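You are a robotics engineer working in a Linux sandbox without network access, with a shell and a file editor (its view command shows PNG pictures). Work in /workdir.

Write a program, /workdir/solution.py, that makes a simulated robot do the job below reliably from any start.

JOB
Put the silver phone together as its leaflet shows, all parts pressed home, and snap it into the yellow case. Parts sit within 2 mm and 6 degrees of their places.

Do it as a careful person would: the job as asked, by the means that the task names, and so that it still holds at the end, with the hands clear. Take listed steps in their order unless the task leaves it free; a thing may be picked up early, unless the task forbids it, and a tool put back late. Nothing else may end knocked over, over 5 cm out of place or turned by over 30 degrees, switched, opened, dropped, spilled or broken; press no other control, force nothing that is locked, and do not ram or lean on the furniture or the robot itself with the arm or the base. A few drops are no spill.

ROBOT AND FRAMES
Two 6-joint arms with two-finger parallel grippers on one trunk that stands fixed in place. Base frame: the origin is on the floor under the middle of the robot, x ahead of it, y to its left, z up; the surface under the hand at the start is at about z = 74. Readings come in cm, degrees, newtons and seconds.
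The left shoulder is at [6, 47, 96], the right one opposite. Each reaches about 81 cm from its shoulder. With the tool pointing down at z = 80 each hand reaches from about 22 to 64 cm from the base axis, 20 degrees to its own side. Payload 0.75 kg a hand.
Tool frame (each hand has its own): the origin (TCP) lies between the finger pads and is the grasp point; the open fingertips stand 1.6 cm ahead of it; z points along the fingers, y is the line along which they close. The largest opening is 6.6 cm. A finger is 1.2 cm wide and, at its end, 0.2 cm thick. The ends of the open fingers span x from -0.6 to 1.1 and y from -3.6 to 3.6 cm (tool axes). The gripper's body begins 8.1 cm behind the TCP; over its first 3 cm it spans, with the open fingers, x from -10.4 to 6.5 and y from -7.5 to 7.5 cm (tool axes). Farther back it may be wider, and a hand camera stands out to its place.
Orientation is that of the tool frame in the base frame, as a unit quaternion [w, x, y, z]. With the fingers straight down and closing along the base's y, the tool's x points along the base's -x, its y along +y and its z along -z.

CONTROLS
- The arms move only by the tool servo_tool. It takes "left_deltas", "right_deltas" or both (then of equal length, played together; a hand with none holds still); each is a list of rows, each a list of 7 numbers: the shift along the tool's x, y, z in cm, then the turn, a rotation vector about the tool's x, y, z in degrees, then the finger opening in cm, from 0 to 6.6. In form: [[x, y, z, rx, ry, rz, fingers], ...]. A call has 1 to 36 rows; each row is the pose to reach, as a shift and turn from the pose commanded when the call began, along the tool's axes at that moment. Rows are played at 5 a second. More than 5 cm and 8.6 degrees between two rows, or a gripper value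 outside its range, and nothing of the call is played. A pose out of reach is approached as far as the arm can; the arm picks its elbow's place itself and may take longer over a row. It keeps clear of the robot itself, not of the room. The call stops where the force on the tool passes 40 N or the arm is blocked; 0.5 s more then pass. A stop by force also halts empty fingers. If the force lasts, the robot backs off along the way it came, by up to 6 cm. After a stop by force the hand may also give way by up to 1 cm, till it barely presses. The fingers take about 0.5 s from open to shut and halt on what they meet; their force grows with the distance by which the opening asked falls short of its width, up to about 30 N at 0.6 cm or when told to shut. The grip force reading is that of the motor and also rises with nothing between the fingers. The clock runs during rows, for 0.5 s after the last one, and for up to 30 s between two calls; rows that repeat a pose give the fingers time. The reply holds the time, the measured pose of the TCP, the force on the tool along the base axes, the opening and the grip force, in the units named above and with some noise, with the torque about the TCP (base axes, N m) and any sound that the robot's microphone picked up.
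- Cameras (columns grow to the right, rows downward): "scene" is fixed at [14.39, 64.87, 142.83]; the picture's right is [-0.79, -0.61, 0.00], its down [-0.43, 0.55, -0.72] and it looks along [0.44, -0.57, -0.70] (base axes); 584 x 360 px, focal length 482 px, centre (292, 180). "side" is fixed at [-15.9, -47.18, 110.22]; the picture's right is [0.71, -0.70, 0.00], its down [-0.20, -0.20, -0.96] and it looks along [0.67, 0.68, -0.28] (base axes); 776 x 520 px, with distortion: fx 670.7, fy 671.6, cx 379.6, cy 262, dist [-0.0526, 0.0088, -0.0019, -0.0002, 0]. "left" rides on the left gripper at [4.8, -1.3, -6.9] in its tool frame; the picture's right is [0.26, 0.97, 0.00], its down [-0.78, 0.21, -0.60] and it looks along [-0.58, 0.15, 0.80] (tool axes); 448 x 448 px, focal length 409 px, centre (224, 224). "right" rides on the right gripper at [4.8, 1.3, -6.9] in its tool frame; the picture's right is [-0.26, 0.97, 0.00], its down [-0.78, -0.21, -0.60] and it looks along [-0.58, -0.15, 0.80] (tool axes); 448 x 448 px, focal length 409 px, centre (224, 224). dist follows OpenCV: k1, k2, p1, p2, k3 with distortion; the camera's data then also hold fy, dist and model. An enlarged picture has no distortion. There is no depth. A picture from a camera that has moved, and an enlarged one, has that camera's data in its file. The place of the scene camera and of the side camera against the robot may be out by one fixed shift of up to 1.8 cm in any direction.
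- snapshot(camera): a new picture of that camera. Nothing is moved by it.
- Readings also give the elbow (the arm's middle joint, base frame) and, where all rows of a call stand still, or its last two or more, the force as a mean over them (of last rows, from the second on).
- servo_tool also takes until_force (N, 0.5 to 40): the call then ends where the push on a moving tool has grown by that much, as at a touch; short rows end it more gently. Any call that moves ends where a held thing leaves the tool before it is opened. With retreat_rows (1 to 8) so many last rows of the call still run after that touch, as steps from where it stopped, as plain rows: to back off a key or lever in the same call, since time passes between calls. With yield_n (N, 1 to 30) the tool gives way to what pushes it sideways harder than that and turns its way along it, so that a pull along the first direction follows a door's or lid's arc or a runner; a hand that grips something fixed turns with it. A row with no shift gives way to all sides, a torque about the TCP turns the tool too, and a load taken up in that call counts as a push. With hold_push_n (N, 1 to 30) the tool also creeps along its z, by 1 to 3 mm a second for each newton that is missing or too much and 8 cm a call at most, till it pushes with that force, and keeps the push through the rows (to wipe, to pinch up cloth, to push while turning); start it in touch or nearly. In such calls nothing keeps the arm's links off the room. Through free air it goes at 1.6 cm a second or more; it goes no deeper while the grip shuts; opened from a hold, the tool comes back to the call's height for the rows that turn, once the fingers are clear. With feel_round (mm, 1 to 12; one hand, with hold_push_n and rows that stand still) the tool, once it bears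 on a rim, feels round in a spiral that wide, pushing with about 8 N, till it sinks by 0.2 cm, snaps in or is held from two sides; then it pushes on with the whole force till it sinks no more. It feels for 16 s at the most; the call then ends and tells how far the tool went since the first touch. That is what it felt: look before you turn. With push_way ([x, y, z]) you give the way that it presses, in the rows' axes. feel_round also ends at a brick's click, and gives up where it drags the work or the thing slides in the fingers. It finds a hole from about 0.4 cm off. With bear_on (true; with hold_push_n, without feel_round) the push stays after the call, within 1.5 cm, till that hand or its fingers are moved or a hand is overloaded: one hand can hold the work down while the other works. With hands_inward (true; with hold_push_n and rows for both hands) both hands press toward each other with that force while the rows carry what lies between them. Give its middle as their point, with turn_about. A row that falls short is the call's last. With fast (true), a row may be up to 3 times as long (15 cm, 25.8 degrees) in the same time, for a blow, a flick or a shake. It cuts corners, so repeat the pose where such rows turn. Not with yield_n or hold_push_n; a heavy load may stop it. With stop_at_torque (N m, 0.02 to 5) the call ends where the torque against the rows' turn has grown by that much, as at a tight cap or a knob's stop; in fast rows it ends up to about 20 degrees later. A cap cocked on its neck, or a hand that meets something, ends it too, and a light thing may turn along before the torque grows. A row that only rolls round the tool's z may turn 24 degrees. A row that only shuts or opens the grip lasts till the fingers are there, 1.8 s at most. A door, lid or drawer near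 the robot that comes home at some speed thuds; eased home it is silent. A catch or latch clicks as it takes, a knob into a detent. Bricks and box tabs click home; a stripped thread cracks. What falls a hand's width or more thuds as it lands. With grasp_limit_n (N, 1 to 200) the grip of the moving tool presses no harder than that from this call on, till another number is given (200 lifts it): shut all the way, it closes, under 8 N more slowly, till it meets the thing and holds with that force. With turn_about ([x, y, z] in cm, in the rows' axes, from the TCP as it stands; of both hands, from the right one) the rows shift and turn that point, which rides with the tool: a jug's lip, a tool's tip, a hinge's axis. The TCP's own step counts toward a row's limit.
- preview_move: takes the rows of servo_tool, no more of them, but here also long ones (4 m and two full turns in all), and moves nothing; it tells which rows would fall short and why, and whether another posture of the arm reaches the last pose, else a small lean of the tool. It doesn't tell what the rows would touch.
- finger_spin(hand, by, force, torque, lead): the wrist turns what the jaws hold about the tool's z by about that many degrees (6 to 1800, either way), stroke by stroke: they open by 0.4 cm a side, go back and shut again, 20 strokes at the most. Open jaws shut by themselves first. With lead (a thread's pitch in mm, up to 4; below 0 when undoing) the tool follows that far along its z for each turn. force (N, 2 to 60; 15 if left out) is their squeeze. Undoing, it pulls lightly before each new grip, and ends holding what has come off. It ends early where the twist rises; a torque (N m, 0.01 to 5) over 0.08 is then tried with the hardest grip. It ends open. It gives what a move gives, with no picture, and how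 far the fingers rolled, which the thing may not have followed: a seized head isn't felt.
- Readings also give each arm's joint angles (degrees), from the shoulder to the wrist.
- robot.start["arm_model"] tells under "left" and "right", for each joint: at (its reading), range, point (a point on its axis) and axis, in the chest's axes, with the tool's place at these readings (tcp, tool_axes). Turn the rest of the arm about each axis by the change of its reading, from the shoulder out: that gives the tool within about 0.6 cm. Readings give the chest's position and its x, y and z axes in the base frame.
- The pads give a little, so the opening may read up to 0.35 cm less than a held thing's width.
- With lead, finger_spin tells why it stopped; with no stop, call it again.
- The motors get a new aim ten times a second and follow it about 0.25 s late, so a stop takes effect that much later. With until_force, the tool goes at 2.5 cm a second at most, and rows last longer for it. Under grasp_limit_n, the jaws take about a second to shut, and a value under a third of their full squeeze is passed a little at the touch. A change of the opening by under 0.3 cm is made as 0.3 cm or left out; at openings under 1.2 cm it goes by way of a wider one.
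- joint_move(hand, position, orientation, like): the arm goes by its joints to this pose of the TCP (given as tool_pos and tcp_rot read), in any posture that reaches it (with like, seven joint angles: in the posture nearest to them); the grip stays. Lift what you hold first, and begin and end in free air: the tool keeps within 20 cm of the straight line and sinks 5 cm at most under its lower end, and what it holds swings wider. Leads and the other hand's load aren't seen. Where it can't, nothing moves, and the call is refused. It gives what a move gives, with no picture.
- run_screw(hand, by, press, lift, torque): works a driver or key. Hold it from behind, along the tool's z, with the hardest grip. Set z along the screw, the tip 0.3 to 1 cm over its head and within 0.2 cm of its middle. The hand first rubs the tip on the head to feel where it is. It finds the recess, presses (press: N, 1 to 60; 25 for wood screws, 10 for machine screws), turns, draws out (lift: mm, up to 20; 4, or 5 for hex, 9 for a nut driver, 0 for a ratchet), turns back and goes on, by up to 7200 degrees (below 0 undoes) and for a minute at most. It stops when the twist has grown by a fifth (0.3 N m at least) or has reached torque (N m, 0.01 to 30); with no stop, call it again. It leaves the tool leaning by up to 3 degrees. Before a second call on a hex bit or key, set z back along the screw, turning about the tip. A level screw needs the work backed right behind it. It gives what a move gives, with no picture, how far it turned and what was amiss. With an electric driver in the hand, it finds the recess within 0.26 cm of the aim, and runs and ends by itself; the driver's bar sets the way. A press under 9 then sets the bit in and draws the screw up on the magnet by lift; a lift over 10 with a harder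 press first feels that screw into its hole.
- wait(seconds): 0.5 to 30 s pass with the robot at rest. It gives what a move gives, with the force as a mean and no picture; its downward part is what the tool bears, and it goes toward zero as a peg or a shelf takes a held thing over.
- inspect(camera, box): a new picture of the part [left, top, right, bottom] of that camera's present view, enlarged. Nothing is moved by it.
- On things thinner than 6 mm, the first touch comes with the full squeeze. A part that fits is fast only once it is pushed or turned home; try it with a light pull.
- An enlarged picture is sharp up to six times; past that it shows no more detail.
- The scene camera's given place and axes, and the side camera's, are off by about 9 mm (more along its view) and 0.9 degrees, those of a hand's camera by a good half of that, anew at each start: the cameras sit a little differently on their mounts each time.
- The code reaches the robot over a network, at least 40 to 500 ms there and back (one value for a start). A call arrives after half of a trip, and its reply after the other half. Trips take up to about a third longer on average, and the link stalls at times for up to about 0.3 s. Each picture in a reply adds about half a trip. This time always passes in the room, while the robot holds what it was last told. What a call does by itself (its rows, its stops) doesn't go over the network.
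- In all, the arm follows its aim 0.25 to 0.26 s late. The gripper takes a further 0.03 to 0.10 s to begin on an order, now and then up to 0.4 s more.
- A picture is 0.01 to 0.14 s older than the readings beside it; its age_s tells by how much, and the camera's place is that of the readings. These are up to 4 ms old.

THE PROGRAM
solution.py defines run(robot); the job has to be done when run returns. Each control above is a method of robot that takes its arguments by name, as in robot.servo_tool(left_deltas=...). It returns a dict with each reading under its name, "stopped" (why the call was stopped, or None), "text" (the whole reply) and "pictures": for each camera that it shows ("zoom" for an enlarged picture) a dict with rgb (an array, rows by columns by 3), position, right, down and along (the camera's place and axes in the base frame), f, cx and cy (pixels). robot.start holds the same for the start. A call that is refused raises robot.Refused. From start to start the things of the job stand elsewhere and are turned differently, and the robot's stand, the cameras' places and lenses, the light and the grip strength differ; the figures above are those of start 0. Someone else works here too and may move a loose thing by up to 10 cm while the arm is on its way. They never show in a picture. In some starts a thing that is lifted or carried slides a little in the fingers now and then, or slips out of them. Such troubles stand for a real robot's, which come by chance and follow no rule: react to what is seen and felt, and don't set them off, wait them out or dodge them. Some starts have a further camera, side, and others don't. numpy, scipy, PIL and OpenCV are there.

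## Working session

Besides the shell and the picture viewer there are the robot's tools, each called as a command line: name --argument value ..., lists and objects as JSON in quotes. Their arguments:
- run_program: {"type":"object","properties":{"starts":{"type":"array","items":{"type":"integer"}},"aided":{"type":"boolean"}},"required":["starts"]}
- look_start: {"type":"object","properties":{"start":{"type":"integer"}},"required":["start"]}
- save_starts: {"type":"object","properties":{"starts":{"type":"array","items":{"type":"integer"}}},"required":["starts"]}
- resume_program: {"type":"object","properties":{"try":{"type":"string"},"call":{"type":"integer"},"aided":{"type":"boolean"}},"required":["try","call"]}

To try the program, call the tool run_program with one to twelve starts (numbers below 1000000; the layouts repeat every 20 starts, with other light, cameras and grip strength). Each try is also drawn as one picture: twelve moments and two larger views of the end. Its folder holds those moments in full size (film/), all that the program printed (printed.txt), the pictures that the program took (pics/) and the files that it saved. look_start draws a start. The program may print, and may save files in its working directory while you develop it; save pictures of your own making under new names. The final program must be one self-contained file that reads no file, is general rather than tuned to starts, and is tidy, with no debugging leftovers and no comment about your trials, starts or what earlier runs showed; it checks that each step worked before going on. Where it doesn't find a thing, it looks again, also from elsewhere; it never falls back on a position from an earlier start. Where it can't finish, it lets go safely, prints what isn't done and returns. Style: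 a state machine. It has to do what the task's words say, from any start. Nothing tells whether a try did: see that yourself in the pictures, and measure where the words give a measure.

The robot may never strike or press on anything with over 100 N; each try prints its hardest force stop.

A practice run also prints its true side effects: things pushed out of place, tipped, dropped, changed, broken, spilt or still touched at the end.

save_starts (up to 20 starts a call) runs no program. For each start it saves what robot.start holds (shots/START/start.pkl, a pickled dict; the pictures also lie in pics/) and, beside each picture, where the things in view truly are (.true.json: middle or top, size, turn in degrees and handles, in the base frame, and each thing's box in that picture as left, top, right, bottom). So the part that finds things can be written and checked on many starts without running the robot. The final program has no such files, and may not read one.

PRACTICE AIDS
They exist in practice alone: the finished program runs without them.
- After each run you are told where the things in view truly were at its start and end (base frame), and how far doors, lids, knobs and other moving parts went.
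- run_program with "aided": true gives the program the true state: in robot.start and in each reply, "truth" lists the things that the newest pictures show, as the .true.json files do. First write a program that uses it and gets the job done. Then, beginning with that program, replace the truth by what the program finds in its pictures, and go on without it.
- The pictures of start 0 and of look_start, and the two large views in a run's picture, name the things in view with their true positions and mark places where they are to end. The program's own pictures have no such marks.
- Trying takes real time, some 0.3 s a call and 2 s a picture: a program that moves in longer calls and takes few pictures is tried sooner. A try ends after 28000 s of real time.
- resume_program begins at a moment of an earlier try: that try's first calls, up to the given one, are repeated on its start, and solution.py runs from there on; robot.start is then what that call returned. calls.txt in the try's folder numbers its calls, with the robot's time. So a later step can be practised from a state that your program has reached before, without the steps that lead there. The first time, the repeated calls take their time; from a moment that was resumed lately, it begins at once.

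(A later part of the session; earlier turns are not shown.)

```bash
cd /workdir && cat src/a_geom.py src/b_vision.py
```

```text
import copy
import itertools
import math
from dataclasses import dataclass, replace

import cv2
import numpy as np
from scipy.optimize import least_squares
from scipy.spatial.transform import Rotation


# ---------------------------------------------------------------- rigid motions (cm, degrees)

def pose(position=(0, 0, 0), turn=None):
    T = np.eye(4)
    T[:3, 3] = position
    if turn is not None:
        T[:3, :3] = turn
    return T


def inv(T):
    return pose(-T[:3, :3].T @ T[:3, 3], T[:3, :3].T)


def rot(vector):
    return cv2.Rodrigues(np.radians(np.asarray(vector, float)))[0]


def rotvec(R):
    return Rotation.from_matrix(R[:3, :3]).as_rotvec(degrees=True)


def flat(x, y, z, yaw):
    return pose((x, y, z), rot([0, 0, yaw]))


def yaw_of(T):
    return math.degrees(math.atan2(T[1, 0] - T[0, 1], T[0, 0] + T[1, 1]))


def tilt_of(T):
    return math.degrees(math.acos(np.clip(T[2, 2], -1, 1)))


def wrap(angle):
    return (angle + 180) % 360 - 180


def carry(T, points):
    return np.asarray(points, float) @ T[:3, :3].T + T[:3, 3]


def nudge(T, step):
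    """T shifted and turned along its own axes."""
    return T @ pose(step[:3], rot(step[3:]))


def between(A, B):
    """The shift and turn, along A's axes, that lead from A to B."""
    D = inv(A) @ B
    return np.r_[D[:3, 3], rotvec(D)]


def raised(T, height):
    return pose((0, 0, height)) @ T


def backed(T, distance):
    return T @ pose((0, 0, -distance))


def norm(v):
    return float(np.linalg.norm(v))


# ---------------------------------------------------------------- outlines in pictures

# How the inside of an outline differs in colour from what lies round it.
CONTRAST = {
    "any": (0, 0, 0), "light": (.33, .33, .33), "dark": (-.33, -.33, -.33), "yellow": (.4, .4, -.8),
    "red": (.8, -.4, -.4), "warm": (.7, 0, -.7), "green": (-.9, 1.2, -.3), "blue": (-.7, 0, .7), "pink": (.6, -.2, .7),
    "navy": (-1.2, 0, .95),
}
KEYS = list(CONTRAST)
WEIGHTS = np.array(list(CONTRAST.values()), np.float32)


def box(x, y, sx, sy, r=0.0):
    """Corners, anticlockwise, of a rectangle with rounded corners."""
    points = []
    for k, (a, b) in enumerate([(1, 1), (-1, 1), (-1, -1), (1, -1)]):
        for t in np.radians(90 * k + (np.linspace(0, 90, 7) if r > 0.3 else np.array([0, 90] if r else [0]))):
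            points.append((x + a * (sx / 2 - r) + r * math.cos(t), y + b * (sy / 2 - r) + r * math.sin(t)))
    return np.array(points)


def disc(x, y, r):
    t = np.linspace(0, 2 * math.pi, 16, endpoint=False)
    return np.c_[x + r * np.cos(t), y + r * np.sin(t)]


@dataclass
class Outline:
    """A closed edge at height z. A wall below it ends at 'foot'; seen from its open side, the edge shows there."""
    corners: np.ndarray
    z: float
    contrast: str
    foot: float = None
    hollow: bool = False
    tag: str = ""
    weight: float = 1.0


class Shape:
    """Points along a thing's outlines, and the blocks (low and high corner) of it that can hide them."""

    def __init__(self, outlines, spacing, blocks=(), counts=None):
        rows, self.tags, self.counts = [], [], []
        for o in outlines:
            for a, b in zip(o.corners, np.roll(o.corners, -1, axis=0)):
                length = norm(b - a)
                n = counts[len(self.counts)] if counts else int(length / spacing + 0.5) * (length > 0.17)
                self.counts.append(n)
                for k in range(n):
                    along = (b - a) / length
                    p = (a + b) / 2 + along * (k - (n - 1) / 2) * (length - min(0.1, length / 2)) / n
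                    rows.append([*p, o.z, o.z if o.foot is None else o.foot, along[1], -along[0],
                                 -1 if o.hollow else 1, KEYS.index(o.contrast), o.weight])
                    self.tags.append(o.tag)
        rows = np.array(rows)
        self.top, self.foot, self.side = rows[:, :3], rows[:, 3], rows[:, 6]
        self.out = np.c_[rows[:, 4:6], np.zeros(len(rows))]
        self.along = np.cross([0, 0, 1], self.out)
        self.key, self.weight = rows[:, 7].astype(int), rows[:, 8]
        self.tags = np.array(self.tags)
        self.blocks = np.array(blocks, float).reshape(-1, 2, 3)

    def seen_from(self, eye):
        """The edge points as they show from this place, and which of them are in plain view."""
        points = self.top.copy()
        facing = self.side * np.einsum("ij,ij->i", eye - points, self.out) > 0
        points[facing, 2] = self.foot[facing]
        return points, ~hidden(points, eye, self.blocks)


def hidden(points, eye, blocks):
    ray = eye - points
    ray[np.abs(ray) < 1e-9] = 1e-9
    gone = np.zeros(len(points), bool)
    for low, high in blocks:
        a, b = (low + 0.01 - points) / ray, (high - 0.01 - points) / ray
        gone |= np.maximum(np.minimum(a, b).max(1), 0) < np.maximum(a, b).min(1)
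    return gone


class Picture:
    """A picture, the pixels that show the room rather than the hand, and its camera's given pose."""

    def __init__(self, data):
        self.rgb = np.asarray(data["rgb"], np.float32)
        self.f, self.centre = data["f"], np.array([data["cx"], data["cy"]]) - 0.5
        axes = np.array([data["right"], data["down"], data["along"]]).T
        self.given = pose(data["position"], Rotation.from_matrix(axes).as_matrix())
        self.clear = np.ones(self.rgb.shape[:2], np.uint8)
        self.blurs = {}

    def project(self, points):
        return self.f * points[..., :2] / np.maximum(points[..., 2:], 0.3) + self.centre

    def blurred(self, level):
        if level not in self.blurs:
            self.blurs[level] = cv2.GaussianBlur(self.rgb, (0, 0), 0.6 * 2 ** level)
        return self.blurs[level]

    def shows(self, pixels, margin=2):
        h, w = self.clear.shape
        u, v = np.round(pixels).astype(int).T
        inside = (u >= margin) & (u < w - margin) & (v >= margin) & (v < h - margin)
        return inside & (self.clear[v.clip(0, h - 1), u.clip(0, w - 1)] > 0)

    def cover(self, points, grow=0):
        """Marks the hull of these points (camera axes) as hidden."""
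        hull = cv2.convexHull(np.round(self.project(points)).clip(-2e4, 2e4).astype(np.int32))
        cv2.fillConvexPoly(self.clear, hull, 0)
        if grow:
            cv2.polylines(self.clear, [hull], True, 0, int(2 * grow))

    def cover_beyond(self, normal):
        """Marks as hidden what lies behind the plane through the camera that has this normal."""
        v, u = np.ogrid[:self.clear.shape[0], :self.clear.shape[1]]
        self.clear[normal[0] * (u - self.centre[0]) + normal[1] * (v - self.centre[1]) + normal[2] * self.f < 0] = 0


def find_edges(picture, points, along, out, key, reach):
    """Looks across each edge (camera axes), up to 'reach' cm or 2 px to both sides.

    Gives the pixels found, the directions across, the contrast there and the reach in pixels."""
    pixels = picture.project(points)
    way = picture.project(points + 0.01 * along) - pixels
    way /= np.linalg.norm(way, axis=1, keepdims=True) + 1e-12
    across = np.c_[way[:, 1], -way[:, 0]]
    across *= np.sign(np.einsum("ij,ij->i", across, picture.project(points + 0.01 * out) - pixels) + 1e-12)[:, None]
    span = max(2.0, reach * picture.f / np.median(points[:, 2]))
    level = max(0, round(math.log2(span / 5)))
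    step = 0.5 * 2 ** level
    n = int(span / step) + 1
    offsets = np.arange(-n - 2, n + 3) * step
    profile = 0
    for side in (-2, 0, 2):
        grid = (pixels + side * step * way)[:, None] + offsets[None, :, None] * across[:, None]
        profile = profile + cv2.remap(picture.blurred(level), grid.astype(np.float32), None, cv2.INTER_CUBIC,
                                      borderMode=cv2.BORDER_REPLICATE) / 3
    gain = np.clip(100 / (profile.mean((1, 2), keepdims=True) + 1), 1, 2.2)       # for edges that lie in shadow
    change = (profile[:, :-2] - profile[:, 2:]) * 2.5 * gain
    response = np.where((key == 0)[:, None], np.linalg.norm(change, axis=2) * 0.577,
                        np.einsum("ijk,ik->ij", change, WEIGHTS[key]))
    left, mid, right = response[:, :-2], response[:, 1:-1], response[:, 2:]
    peaks = np.where((mid > left) & (mid >= right) & (mid > 0), mid, 0)
    best = np.argmax(np.sqrt(peaks) * np.exp(-0.7 * (offsets[2:-2] / span) ** 2), axis=1)
    i = np.arange(len(points))
    a, b, c = left[i, best], mid[i, best], right[i, best]
    shift = offsets[2:-2][best] + step * np.clip(0.5 * (c - a) / np.maximum(2 * b - a - c, 1e-6), -0.5, 0.5)
    return pixels + shift[:, None] * across, across, peaks[i, best], span


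@dataclass
class Fit:
    T: np.ndarray       # the thing in the camera's axes
    score: float        # share of the edges in view that were found where they belong
    seen: float         # share of the edges that are in view
    info: np.ndarray    # inverse covariance of a nudge of T, from the pictures alone
    pull: np.ndarray    # that matrix times the nudge that the pictures alone would ask for
    found: np.ndarray   # for each edge point: 1 found, 0 missing, nan out of view

    @property
    def merit(self):
        return self.score * min(1.0, 0.4 + self.seen)


def fuse(first, second):
    """The pose that best agrees with two fits, which are given in the same axes."""
    pull = first.pull + second.pull + second.info @ between(first.T, second.T)
    return nudge(first.T, np.linalg.solve(first.info + second.info + np.diag([4, 4, 4, 0.01, 0.01, 0.01]), pull))


def edges_of(pictures, shape, T, reach, use=None):
    """For each picture: the shape's points in view, where their edges were found, and how sure that is."""
    points, visible = shape.seen_from(inv(T)[:3, 3])
    if use is not None:
        visible = visible & use
    inside = carry(T, points)
    for picture in pictures:
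        i = np.flatnonzero(visible & picture.shows(picture.project(inside)) & (inside[:, 2] > 2))
        if len(i):
            pixels, across, contrast, span = find_edges(picture, inside[i], shape.along[i] @ T[:3, :3].T,
                                                        shape.out[i] @ T[:3, :3].T, shape.key[i], reach)
            sure = np.clip((contrast - 4) / 12, 0, 1) * picture.shows(pixels)
            yield picture, i, points[i], pixels, across, sure, span


def fit(pictures, shape, guess, spread, reaches=(0.3, 0.15, 0.07, 0.03, 0.015), use=None, start=None):
    """Lays the shape over pictures taken from one place. 'spread' tells how far the guess may be out."""
    T = (guess if start is None else start).copy()
    prior = np.diag(1 / np.square(spread))
    found = np.full(len(shape.top), np.nan)
    for reach in reaches:
        views = list(edges_of(pictures, shape, T, reach, use))
        for round_ in range(5):
            info, pull = np.zeros((6, 6)), np.zeros(6)
            found[:] = np.nan
            for picture, i, points, pixels, across, sure, span in views:
                inside = carry(T, points)
                miss = np.einsum("ij,ij->i", pixels - picture.project(inside), across)
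                slope = np.c_[across, -np.einsum("ij,ij->i", across, inside[:, :2]) / inside[:, 2]]
                slope = slope * (picture.f / inside[:, 2:]) @ T[:3, :3]
                J = np.c_[slope, np.radians(np.cross(points, slope))]
                scale = max(0.35, span * (0.5, 0.35, 0.25, 0.18, 0.18)[round_])
                w = shape.weight[i] * sure / (1 + (miss / scale) ** 2) ** 2 / (1.5 * scale) ** 2
                info += J.T @ (w[:, None] * J)
                pull += J.T @ (w * miss)
                near = np.abs(miss) < np.maximum(0.9, 0.02 * picture.f / inside[:, 2])
                found[i] = np.fmax(found[i], near * sure)
            step = np.linalg.solve(info + prior, pull + prior @ between(T, guess))
            T, pull = nudge(T, step), pull - info @ step
    shown = ~np.isnan(found)
    score = np.average(found[shown], weights=shape.weight[shown]) if shown.any() else 0.0
    return Fit(T, float(score), float(shape.weight[shown].sum() / shape.weight.sum()), info, pull, found)


def from_above(picture, plane, half, cell):
    """The picture as a map of the x-y plane of 'plane' (camera axes), and which cells of it are in view."""
    n = 2 * int(half / cell) + 1
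    K = np.array([[picture.f, 0, picture.centre[0]], [0, picture.f, picture.centre[1]], [0, 0, 1]])
    H = K @ plane[:3, [0, 1, 3]] @ np.array([[cell, 0, -(n // 2) * cell], [0, cell, -(n // 2) * cell], [0, 0, 1]])
    level = max(0, round(math.log2(0.7 * cell * picture.f / max(plane[2, 3], 8))))
    flags = cv2.INTER_LINEAR | cv2.WARP_INVERSE_MAP
    view = cv2.warpPerspective(picture.blurred(level), H, (n, n), flags=flags, borderMode=cv2.BORDER_REPLICATE)
    clear = cv2.warpPerspective(picture.clear * 255, H, (n, n), flags=flags) > 250
    v, u = np.mgrid[:n, :n]
    return view, clear & (H[2, 0] * u + H[2, 1] * v + H[2, 2] > 2)


def search(picture, shape, plane, half, yaws, cell, count=3, use=None):
    """Poses on 'plane' (camera axes), within 'half' cm of its origin, at which the shape's edges match best."""
    eye = inv(plane)[:3, 3]
    level = float(np.median(shape.top[:, 2]))
    pad = int((np.linalg.norm(shape.top[:, :2], axis=1).max() + 1) / cell) + 2
    n = 2 * int(half / cell) + 1
    view, clear = from_above(picture, plane @ pose((0, 0, level)), (n // 2 + pad + 0.5) * cell, cell)
    clear = cv2.erode(clear.astype(np.uint8), np.ones((3, 3), np.uint8))
    gx, gy = cv2.Sobel(view, cv2.CV_32F, 1, 0) / 4, cv2.Sobel(view, cv2.CV_32F, 0, 1) / 4
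    maps = {}

    def response(key, sector):
        sector %= 12 if key == 0 else 24
        if (key, sector) not in maps:
            c, s = math.cos(sector * math.pi / 12), math.sin(sector * math.pi / 12)
            if key == 0:
                size = np.sqrt((gx * gx + gy * gy).mean(2))
                part = np.sqrt(np.square(c * gx + s * gy).mean(2))
            else:
                x, y = gx @ WEIGHTS[key], gy @ WEIGHTS[key]
                size, part = np.hypot(x, y), np.maximum(-(c * x + s * y), 0)
            match = ((part / (size + 1e-3)) ** 8 * size / (size + 12) * clear).astype(np.float32)
            maps[key, sector] = 0.5 * (match + cv2.dilate(match, np.ones((3, 3), np.uint8))) + 0.15 * (1 - clear)
        return maps[key, sector]

    best, best_yaw = np.zeros((n, n), np.float32), np.zeros((n, n), np.float32)
    for yaw in yaws:
        turn = flat(0, 0, 0, yaw)
        points, visible = shape.seen_from(carry(inv(turn), eye))
        i = np.flatnonzero(visible if use is None else visible & use)
        i = i[np.linspace(0, len(i) - 1, min(len(i), 130)).astype(int)]
        points, out = carry(turn, points[i]), shape.out[i] @ turn[:3, :3].T
        spots = points[:, :2] + (points[:, :2] - eye[:2]) * (points[:, 2:] - level) / (eye[2] - points[:, 2:])
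        spots = np.round(spots / cell).astype(int).clip(-pad, pad) + pad
        sectors = np.round(np.arctan2(out[:, 1], out[:, 0]) * 12 / math.pi).astype(int)
        total = np.zeros((n, n), np.float32)
        for (u, v), key, sector, w in zip(spots, shape.key[i], sectors, shape.weight[i] / shape.weight[i].sum()):
            total += np.float32(w) * response(key, sector)[v:v + n, u:u + n]
        best_yaw[total > best] = yaw
        best = np.maximum(best, total)
    results = []
    for _ in range(count):
        v, u = np.unravel_index(np.argmax(best), best.shape)
        results.append((float(best[v, u]), plane @ flat((u - n // 2) * cell, (v - n // 2) * cell, 0, best_yaw[v, u])))
        cv2.circle(best, (int(u), int(v)), max(2, pad // 5), 0, -1)
    return results
```

```bash
cd /workdir && cat src/d_things.py src/g_find.py src/h_chart.py
```

```text
# ---------------------------------------------------------------- the things of the job
# Each thing's origin is the middle of its underside. Once put together, all have their axes alike.

TABLE = 74.0
BOARD_TOP, RISER_TOP = 0.47, 1.3            # parts lie ready on foam risers, which stand on two boards
FLOOR, RIB, RIM = 0.107, 0.337, 0.626       # heights within the frame
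CASE_FLOOR, CASE_WALL = 0.15, 0.86
DOWN = pose(turn=np.diag([-1.0, 1, -1]))    # a hand that points down
OPEN = 6.6
LEANS = (0, 12, -12, 22, -22, 29, -29, 35, -35)

POCKETS = {
    "camera": (-5.151, 1.252, 1.768, 2.271), "earpiece": (-5.150, -1.248, 1.467, 2.170),
    "logic": (-2.901, 0, 2.267, 5.069), "battery": (1.293, 0, 5.762, 5.068), "speaker": (5.191, 1.530, 1.667, 1.708),
    "charger": (5.189, -0.231, 1.664, 1.526), "motor": (5.190, -1.761, 1.664, 1.224),
}


@dataclass
class Grasp:
    hand: np.ndarray        # in the thing's axes
    width: float
    opening: float          # of the jaws on their way down
    lean: float
    bite: float             # how far the fingertips reach down the sides
    cost: float


def grasps(outline, turns, bite, shifts=(0,), wall=None, drawback=0, rooms=(1.4, 0.7, 0.3)):
    """Ways to take a block with this outline between the fingertips: across its whole width, or by one wall that thick."""
    middle, size = outline.corners.mean(0), np.ptp(outline.corners, axis=0)
    for turn, shift, lean in itertools.product(turns, shifts, LEANS):
        width = size[1 if turn % 180 == 0 else 0]
        for side in (0,) if wall is None else (-1, 1):
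            place = (shift, side * (width - (wall or 0)) / 2, 0.3 * abs(math.sin(math.radians(lean))) - bite)
            hand = flat(*middle, outline.z, turn) @ pose(place, rot([0, lean, 0])) @ DOWN
            cost = drawback + 0.06 * abs(lean) + 0.25 * abs(shift)
            for room in rooms:
                yield Grasp(hand, wall or width, min(OPEN, (wall or width) + room), lean, bite, cost + 0.55 / room - 0.39)


def block(corners, low, high):
    return [[*corners.min(0), low], [*corners.max(0), high]]


def walls(sx, sy, thick, height):
    x, y = sx / 2, sy / 2
    return [[[-x, -y, 0], [x, thick - y, height]], [[-x, y - thick, 0], [x, y, height]],
            [[-x, -y, 0], [thick - x, y, height]], [[x - thick, -y, 0], [x, y, height]]]


def ribs(sx, sy):
    """The frame's inside, but for its pockets."""
    xs = sorted({-sx / 2, sx / 2, *[round(x + side * w / 2, 1) for x, _, w, _ in POCKETS.values() for side in (-1, 1)]})
        cuts = [y + side * h / 2 for x, y, w, h in POCKETS.values() if abs(a + b - 2 * x) < w for side in (-1, 1)]
        ys = sorted([-sy / 2, sy / 2, *cuts])
        yield from ([[a, c, 0], [b, d, RIB]] for c, d in zip(ys[::2], ys[1::2]))


class Thing:
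    """How a thing looks (outlines, blocks), what room it takes (solids), how it is held and where it belongs."""

    def __init__(self, key, name, size, outlines, spacing, blocks=(), solids=None, turns=360):
        self.key, self.name, self.size, self.turns = key, name, np.array(size), turns
        self.outlines, self.blocks, self.spacing = outlines, list(blocks), spacing
        self.shape = Shape(outlines, spacing, blocks)
        self.solids = solids or [block(box(0, 0, *size[:2]), 0, size[2])]
        self.grasps, self.squeeze, self.snaps = [], 10, True
        self.slack = np.array((0.2, 2) if self.wide else (0.12, 3))     # cm and degrees by which a push may find it off its seat
        self.base, self.seat, self.drop = None, None, 0.0
        self.T, self.lost, self.level, self.half_seen = None, True, False, False
        self.face_down, self.reverse = False, None      # shape, solids, grasps and symmetry the other way up

    def belongs(self, base, place, drop):
        """Its seat in another thing, and the least height over that seat from which it is let go."""
        self.base, self.seat, self.drop = base, pose(place), drop

    @property
    def wide(self):
        return self.size.max() > 10

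    @property
    def small(self):
        return self.size.max() < 5.5

    def corners(self, grow=0.0):
        x, y, h = self.size[0] / 2 + grow, self.size[1] / 2 + grow, self.size[2]
        return np.array([(a, b, c) for c in (0, h) for a, b in [(x, y), (-x, y), (-x, -y), (x, -y)]])

    def footprint(self, grow=0.0, T=None):
        return carry(self.T if T is None else T, self.corners(grow)[:4])[:, :2].astype(np.float32)

    def turn_over(self):
        """From now on the thing is taken to lie the other way up."""
        (self.shape, self.solids, self.grasps, self.turns), self.reverse = self.reverse, (self.shape, self.solids, self.grasps, self.turns)
        self.face_down = not self.face_down

    def outlines_beside(self, part):
        """Those that still show with this part in its seat."""
        return [o for o in self.outlines if part.key not in (o.tag, "screen")]

    def take_in(self, part):
        """From now on the part is a piece of this thing."""
        x, y, z = part.seat[:3, 3]
        added = part.outlines[1:] if part.small else part.outlines
        self.outlines = self.outlines_beside(part) + [
            replace(o, corners=o.corners + (x, y), z=o.z + z, foot=o.foot and o.foot + z) for o in added]
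        self.shape = Shape(self.outlines, self.spacing, self.blocks)
        self.solids = self.solids + list(np.array(part.solids) + (x, y, z))
        self.size[2] = max(self.size[2], z + part.size[2])
        self.grasps = [grasp for grasp in self.grasps if grasp.width > 1]       # now too heavy to be held by one wall


def make_board():
    return Thing("board", "parts board", (17, 17, BOARD_TOP), [Outline(box(0, 0, 17, 17, 0.4), BOARD_TOP, "light")], 0.4, turns=90)


def make_riser(size):
    """The foam under a part of this size."""
    sx, sy, height = size[0] - 0.5, size[1] - 0.5, RISER_TOP - BOARD_TOP
    return Thing("riser", "riser", (sx, sy, height), [Outline(box(0, 0, sx, sy), height, "pink")], 0.2, turns=180)


def make_case():
    outlines = [Outline(box(0, 0, 13.293, 6.375, 1.12), 0.823, "yellow", 0.243),
                Outline(box(-5.157, 1.247, 1.71, 1.71), 0.17, "blue", 0.128, True, "frame")]
    solids = walls(13.3, 6.38, 0.21, CASE_WALL) + [block(box(0, 0, 13.3, 6.38), 0, CASE_FLOOR)]
    case = Thing("case", "yellow case", (13.3, 6.38, CASE_WALL), outlines, 0.2, walls(13.1, 6.2, 0.12, 0.8), solids)
    case.grasps = [*grasps(outlines[0], (0, 180), 0.42, (0, -2, 2, -4, 4), 0.2), *grasps(outlines[0], (90, 270), 0.42, wall=0.2)]
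    case.squeeze = 20
    return case


def make_frame(case):
    outlines = [Outline(box(*place), RIB, "light", FLOOR, True, key) for key, place in POCKETS.items()]
    outlines += [Outline(box(-2.901, 0, 1.206, 3.008), FLOOR, "warm", tag="logic"),
                 Outline(disc(-5.150, 1.252, 0.606), FLOOR, "dark", tag="camera"),
                 Outline(box(0, 0, 12.46, 5.56, 0.75), RIM, "dark"),
                 Outline(box(0, 0, 12.78, 5.885, 0.9), RIM, "warm", weight=0.5)]
    rim = walls(12.78, 5.885, 0.16, RIM)
    bends = [block(np.array([(6.3, 2.85), corner]) * sides, 0, RIM)
             for corner in [(5.7, 2.67), (5.92, 2.47), (6.11, 2.27)] for sides in itertools.product((1, -1), repeat=2)]
    solids = [*rim, *bends, *ribs(12.78, 5.885), block(outlines[-1].corners, 0, FLOOR)]
    frame = Thing("frame", "phone", (12.78, 5.885, RIM), outlines, 0.15, rim, solids)
    frame.grasps = [*grasps(outlines[-1], (0, 180), 0.43, (0, -1.2, 1.2, -2.4, 2.4)), *grasps(outlines[-1], (0, 180), 0.25, (0.6,), 0.16, 6),
                    *grasps(outlines[-1], (90, 270), 0.3, (-1.4, 1.4), 0.16, 12)]
    frame.squeeze, frame.slack[0] = 22, 0.4
    frame.belongs(case, (0, 0, CASE_FLOOR), CASE_WALL - CASE_FLOOR + 0.13)
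    return frame


def make_parts(frame):
    """The parts, in the leaflet's order."""
    def part(key, name, size, outlines, spacing=0.07, raised=(), turns=360, bite=0.29, shifts=(0, -0.3, 0.3)):
        blocks = [block(outlines[k].corners, outlines[0].z, outlines[k].z) for k in raised]
        thing = Thing(key, name, size, outlines, spacing, blocks, turns=turns)
        thing.grasps = list(grasps(outlines[0], (0, 180) if size[0] > OPEN else (0, 90, 180, 270), bite, shifts))
        if key in POCKETS:
            thing.belongs(frame, (*POCKETS[key][:2], FLOOR), RIB - FLOOR + 0.05)
        return thing

    logic = part("logic", "logic board", (2.2, 5.0, 0.29), [
        Outline(box(0, 0, 2.202, 5.004, 0.1), 0.087, "green", 0.05), Outline(box(0, 1.555, 1.815, 1.512), 0.284, "light"),
        Outline(box(-0.403, -0.095, 0.903, 1.295), 0.29, "dark", 0.087, tag="shield", weight=0.3),
        Outline(box(0.601, -0.097, 0.418, 1.315), 0.287, "warm", tag="shield"),
        Outline(box(0.101, -1.951, 1.324, 0.817), 0.278, "red")], 0.1, (1, 2, 3, 4))
    shield = part("shield", "shield lid", (1.9, 1.67, 0.11), [
        Outline(box(0, 0, 1.893, 1.668, 0.1), 0.106, "any", 0.05), Outline(box(-0.468, 0, 0.296, 0.9), 0.21, "yellow", 0.106),
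        Outline(box(0.348, 0, 0.875, 0.89), 0.375, "any", weight=0.6)], raised=(1, 2))
    earpiece = part("earpiece", "earpiece", (1.4, 2.1, 0.37), [
        Outline(box(0, 0, 1.404, 2.105, 0.1), 0.341, "dark", 0.05, weight=0.3), Outline(box(0, 0, 0.614, 1.414), 0.376, "light"),
        Outline(box(0, 0, 0.305, 1.106), 0.376, "dark")], turns=180)
    camera = part("camera", "camera module", (1.7, 2.2, 0.42), [
        Outline(box(0, 0, 1.694, 2.192, 0.1), 0.401, "any", 0.05), Outline(box(0.381, 0, 0.865, 0.905), 0.43, "warm"),
        Outline(box(0.6, 0, 0.302, 0.996), 0.431, "dark")])
    charger = part("charger", "charging board", (1.6, 1.46, 0.39), [
        Outline(box(0, 0, 1.605, 1.459, 0.1), 0.096, "navy", 0.05), Outline(box(-0.451, 0, 0.31, 0.92), 0.222, "yellow"),
        Outline(box(0.351, 0, 0.86, 0.893), 0.396, "any")], raised=(1, 2))
    motor = part("motor", "vibration motor", (1.6, 1.165, 0.37), [
        Outline(box(0, 0, 1.603, 1.166, 0.1), 0.355, "warm", 0.05), Outline(box(0, 0, 1.018, 0.617), 0.376, "blue")], turns=180)
    speaker = part("speaker", "loudspeaker", (1.6, 1.64, 0.4), [
        Outline(box(0, 0, 1.601, 1.643, 0.1), 0.378, "dark", 0.05, weight=0.3), Outline(disc(0, 0, 0.614), 0.411, "light"),
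        Outline(disc(0, 0, 0.319)[::2], 0.411, "dark")], turns=180)
    battery = part("battery", "battery", (5.69, 4.99, 0.41), [
        Outline(box(0, 0, 5.69, 4.99, 0.12), 0.413, "red", 0.056), Outline(box(2.353, 0, 0.812, 4.804), 0.413, "green"),
        Outline(box(2.405, -1.207, 0.379, 1.087), 0.413, "dark")], 0.15, bite=0.32, shifts=(0, -0.8, 0.8, -1.6, 1.6))
    screen = part("screen", "screen", (12.64, 5.744, 0.305), [
        Outline(box(0, 0, 12.64, 5.744, 0.8), 0.305, "any", 0.144),
        Outline(np.array([(-5.829, -1.158), (-5.829, -2.594), (-4.331, -2.594)]), 0.305, "yellow", tag="mark"),
        Outline(box(-6.003, 0, 0.213, 1.34, 0.08), 0.305, "light")], 0.15, shifts=(0, -1.2, 1.2, -2.4, 2.4))
    for thing in (logic, shield, earpiece, camera, charger, motor, speaker, battery):
        edge, height = thing.outlines[0], thing.size[2]
        back = Outline(edge.corners, height, edge.contrast, height + edge.foot - edge.z)
        lens_plate = [Outline(box(0, 0, 1.502, 2.002), height, "dark"), Outline(disc(0, 0, 0.6), height, "light", weight=0.3)]
        shape = Shape(lens_plate if thing is camera else [back], thing.spacing)
        thing.reverse = shape, thing.solids, list(grasps(back, (0, 90, 180, 270), 0.27)), 180
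    for board in (logic, charger):
        board.solids = [block(o.corners, 0, o.z) for o in board.outlines]
    logic.grasps += grasps(logic.outlines[1], (90, 270), 0.18, drawback=3)
    charger.grasps += grasps(charger.outlines[2], (0, 180), 0.28, drawback=2, rooms=(0.3,))
    shield.belongs(frame, (-2.9, -0.1, 0.39), 0.1)
    screen.belongs(frame, (0, 0, 0.54), 0.3)
    battery.squeeze = screen.squeeze = 16
    shield.slack[0] = 0.1
    for tight in (earpiece, motor, speaker):
        tight.snaps, tight.slack = False, np.array((0.055, 2.5))
    return [logic, shield, earpiece, camera, charger, motor, speaker, battery, screen]


# ---------------------------------------------------------------- finding things in a hand's pictures

ADRIFT = np.array([1.5, 1.5, 0.8, 8, 8, 6])     # how little is known of a thing that may lie on others
FLAT = np.array([1.5, 1.5, 0.03, 0.1, 0.1, 6])  # and of one that lies flat on something known


def camera_of(picture):
    return picture.arm.hand_at(picture.q) @ picture.arm.mount


def middle_of(picture):
    """The spot of the table in the middle of the picture."""
    C = camera_of(picture)
    return C[:3, 3] + C[:3, 2] * (TABLE - C[2, 3]) / C[2, 2]


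def refine(picture, shape, guess, spread, reach):
    """Fits the shape from this guess, whose edges may be 'reach' cm out."""
    finest = max(0.02, 1.5 * guess[2, 3] / picture.f)
    steps = max(3, math.ceil(math.log(max(reach, finest) / finest) / math.log(1.7)) + 1)
    return fit([picture], shape, guess, spread, np.geomspace(max(reach, finest), finest, steps))


def hunt(picture, thing, plane, half, swing, lifts, spread, count=3, coarse=1.0, shape=None):
    """Fits of the thing, the best first, within 'half' cm and 'swing' degrees of a pose on or near a plane (base frame)."""
    shape, plane = shape or thing.shape, inv(camera_of(picture)) @ plane
    cell = coarse * max(0.04 + 0.012 * thing.size.max() * min(1, half / 3), 1.6 * norm(plane[:3, 3]) / picture.f)
    step = math.degrees(3.5 * cell / norm(thing.size[:2]))
    swing = min(swing, thing.turns / 2)
    yaws = np.linspace(-swing, swing, 2 * math.ceil(swing / step) + 1)
    seeds = [seed for lift in lifts for seed in search(picture, shape, plane @ pose((0, 0, lift)), half, yaws, cell, count)]
    seeds.sort(key=lambda seed: -seed[0])
    fits = [refine(picture, shape, T, spread, 2.5 * cell) for _, T in seeds[:count + len(lifts) // 2] if T[2, 3] > 3]
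    return sorted(fits, key=lambda found: -found.merit)


def is_plain(picture, thing, T, border, shades):
    """Whether the top of the thing at this pose (camera axes), but for a border, is of one colour to within so many shades."""
    view, clear = from_above(picture, T @ pose((0, 0, thing.size[2])), thing.size[:2].min() / 2 - border, 0.05)
    return clear.mean() > 0.5 and cv2.medianBlur(view, 5)[clear].std(0).max() < shades


def strange_corners(picture, things, plane, half, cell):
    """A map, on this plane, of the corners that the picture shows away from the outlines of these things."""
    view = inv(camera_of(picture))
    band = math.ceil(0.6 * picture.f / norm((view @ plane)[:3, 3]))
    for thing in things:
        for outline, share in itertools.product(thing.outlines, (0, 0.5, 1)):
            pixels = picture.project(carry(view @ thing.T, np.insert(outline.corners, 2, share * outline.z, axis=1)))
            cv2.polylines(picture.clear, [np.round(pixels).clip(-2e4, 2e4).astype(np.int32)], True, 0, band)
    top, clear = from_above(picture, view @ plane, half, cell)
    gx, gy = np.gradient(cv2.medianBlur(top, 5), axis=(1, 0))
    sharp = clear[..., None] * np.clip((np.hypot(gx, gy) - 8) / 8, 0, 1) / (gx * gx + gy * gy + 1)
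    xx, yy, xy = [cv2.GaussianBlur((sharp * product).mean(2), (0, 0), 0.6 / cell) for product in (gx * gx, gy * gy, gx * gy)]
    return ((xx + yy) / 2 - np.hypot((xx - yy) / 2, xy)).T


def right_way_round(picture, thing, found, spread):
    """The best of the ways in which the thing's outline could lie there."""
    square = thing.size[0] < 1.4 * thing.size[1] and thing.size[1] < 1.4 * thing.size[0]
    turns = [turn for turn in range(0, thing.turns, 90 if square else 180) if turn]
    twins = [refine(picture, thing.shape, found.T @ flat(0, 0, 0, turn), spread, 0.12) for turn in turns]
    as_before = lambda twin: thing.T is not None and not thing.half_seen and abs(yaw_of(inv(thing.T) @ camera_of(picture) @ twin.T)) < 45
    return max([found] + twins, key=lambda twin: twin.merit + 0.04 * as_before(twin))


# ---------------------------------------------------------------- the table, and what else stands on it

CELL = 0.5      # the pitch of a grid over the table
GRID = np.mgrid[12:80:CELL, -60:60:CELL].transpose(1, 2, 0)
TALL = 20.0             # how high a strange thing is taken to stand
LEAFLET_SLOPE = 1.3     # the leaflet is a white card that leans back
BERTHS = {0: 4, 1: 2, 2: 0.8, 3.5: 0.12}      # the cost of each point of a hand that comes within so many cm of them
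HULL = np.array([(x, y * side, z) for side in (1, -1) for x, y, z in [(0, 3.6, 0), (0, 6, -5), (6.5, 2, -8.5)] + [
    (x, y, z) for z in (-9.7, -15) for x, y in [(6.5, 3), (2.5, 8), (-2.5, 8), (-6.2, 3), (-10.8, 2), (0, 4)]]])


def cells_in(*outlines):
    cells = np.zeros(GRID.shape[:2], np.uint8)
    for outline in outlines:
        cv2.fillConvexPoly(cells, np.round((outline - GRID[0, 0])[:, ::-1] / CELL * 16).astype(np.int32), 1, shift=4)
    return cells > 0


def at_spots(values, spots):
    cells = np.round((spots - GRID[0, 0]) / CELL).astype(int).clip(0, np.array(GRID.shape[:2]) - 1)
    return values[cells[..., 0], cells[..., 1]]


def reshaped(values, how, radius):
    size = 2 * round(radius / CELL) + 1
    kernel = cv2.getStructuringElement(cv2.MORPH_ELLIPSE, (size, size))
    return cv2.morphologyEx(values.astype(np.float32), how, kernel).astype(values.dtype)


def depth_within(cells):
    """For each of these cells, the distance to the nearest that isn't one of them."""
    return CELL * cv2.distanceTransform(np.pad(cells, 1).astype(np.uint8), cv2.DIST_L2, 5)[1:-1, 1:-1]


class Chart:
    """Where the pictures have shown the table to be bare, the job's own things apart, and how high other things may stand."""

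    def __init__(self):
        self.bare = np.zeros(GRID.shape[:2], bool)      # at the last look
        self.low = self.bare.copy()                     # at any look
        self.shade = np.zeros(GRID.shape[:2])           # brightness against the table's; 0 where it hasn't been seen
        self.skylines = {}

    def note(self, picture, things):
        own = cells_in(*[thing.footprint(1.2) for thing in things])
        area = cells_in(cv2.convexHull(np.vstack([thing.footprint(5) for thing in things])).reshape(-1, 2))
        spots = np.dstack([GRID, np.full(own.shape, TABLE)]).reshape(-1, 3)
        pixels = picture.project(carry(inv(camera_of(picture)), spots))
        shown = picture.shows(pixels).reshape(own.shape)
        if np.sum(shown & area & ~own) < 100:
            return
        colour = picture.blurred(1)[tuple(pixels[shown.ravel()].astype(int).T[::-1])] + 3
        table = np.median(colour[(area & ~own)[shown]], axis=0)
        self.shade[shown] = colour.sum(1) / table.sum()
        self.bare[shown] = np.linalg.norm(colour / colour.sum(1, keepdims=True) - table / table.sum(), axis=1) < 0.06
        self.bare = self.bare & (self.shade > 0.55) | own
        self.low |= self.bare

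        strange = reshaped((self.shade > 0) & ~self.low & (np.cumsum(self.low, axis=0) > 4), cv2.MORPH_OPEN, 1)
        leaflet = strange & reshaped(strange & (self.shade > 1.3), cv2.MORPH_CLOSE, 6)
        tall = reshaped(strange & ~leaflet, cv2.MORPH_OPEN, 1)
        tall |= reshaped(tall, cv2.MORPH_DILATE, 6) & (self.shade == 0)
        heights = np.maximum(TALL * tall, LEAFLET_SLOPE * CELL * np.cumsum(leaflet, axis=0) * leaflet)
        self.skylines = {berth: reshaped(heights, cv2.MORPH_DILATE, berth) for berth in BERTHS}

    def crowding(self, hand):
        """The cost of bringing a hand this near to things that stand high."""
        points = carry(hand, HULL)
        heights = np.maximum(points[:, 2] - TABLE, 1.5)
        return sum(BERTHS[berth] * np.sum(heights < at_spots(skyline, points[:, :2])) for berth, skyline in self.skylines.items())
```

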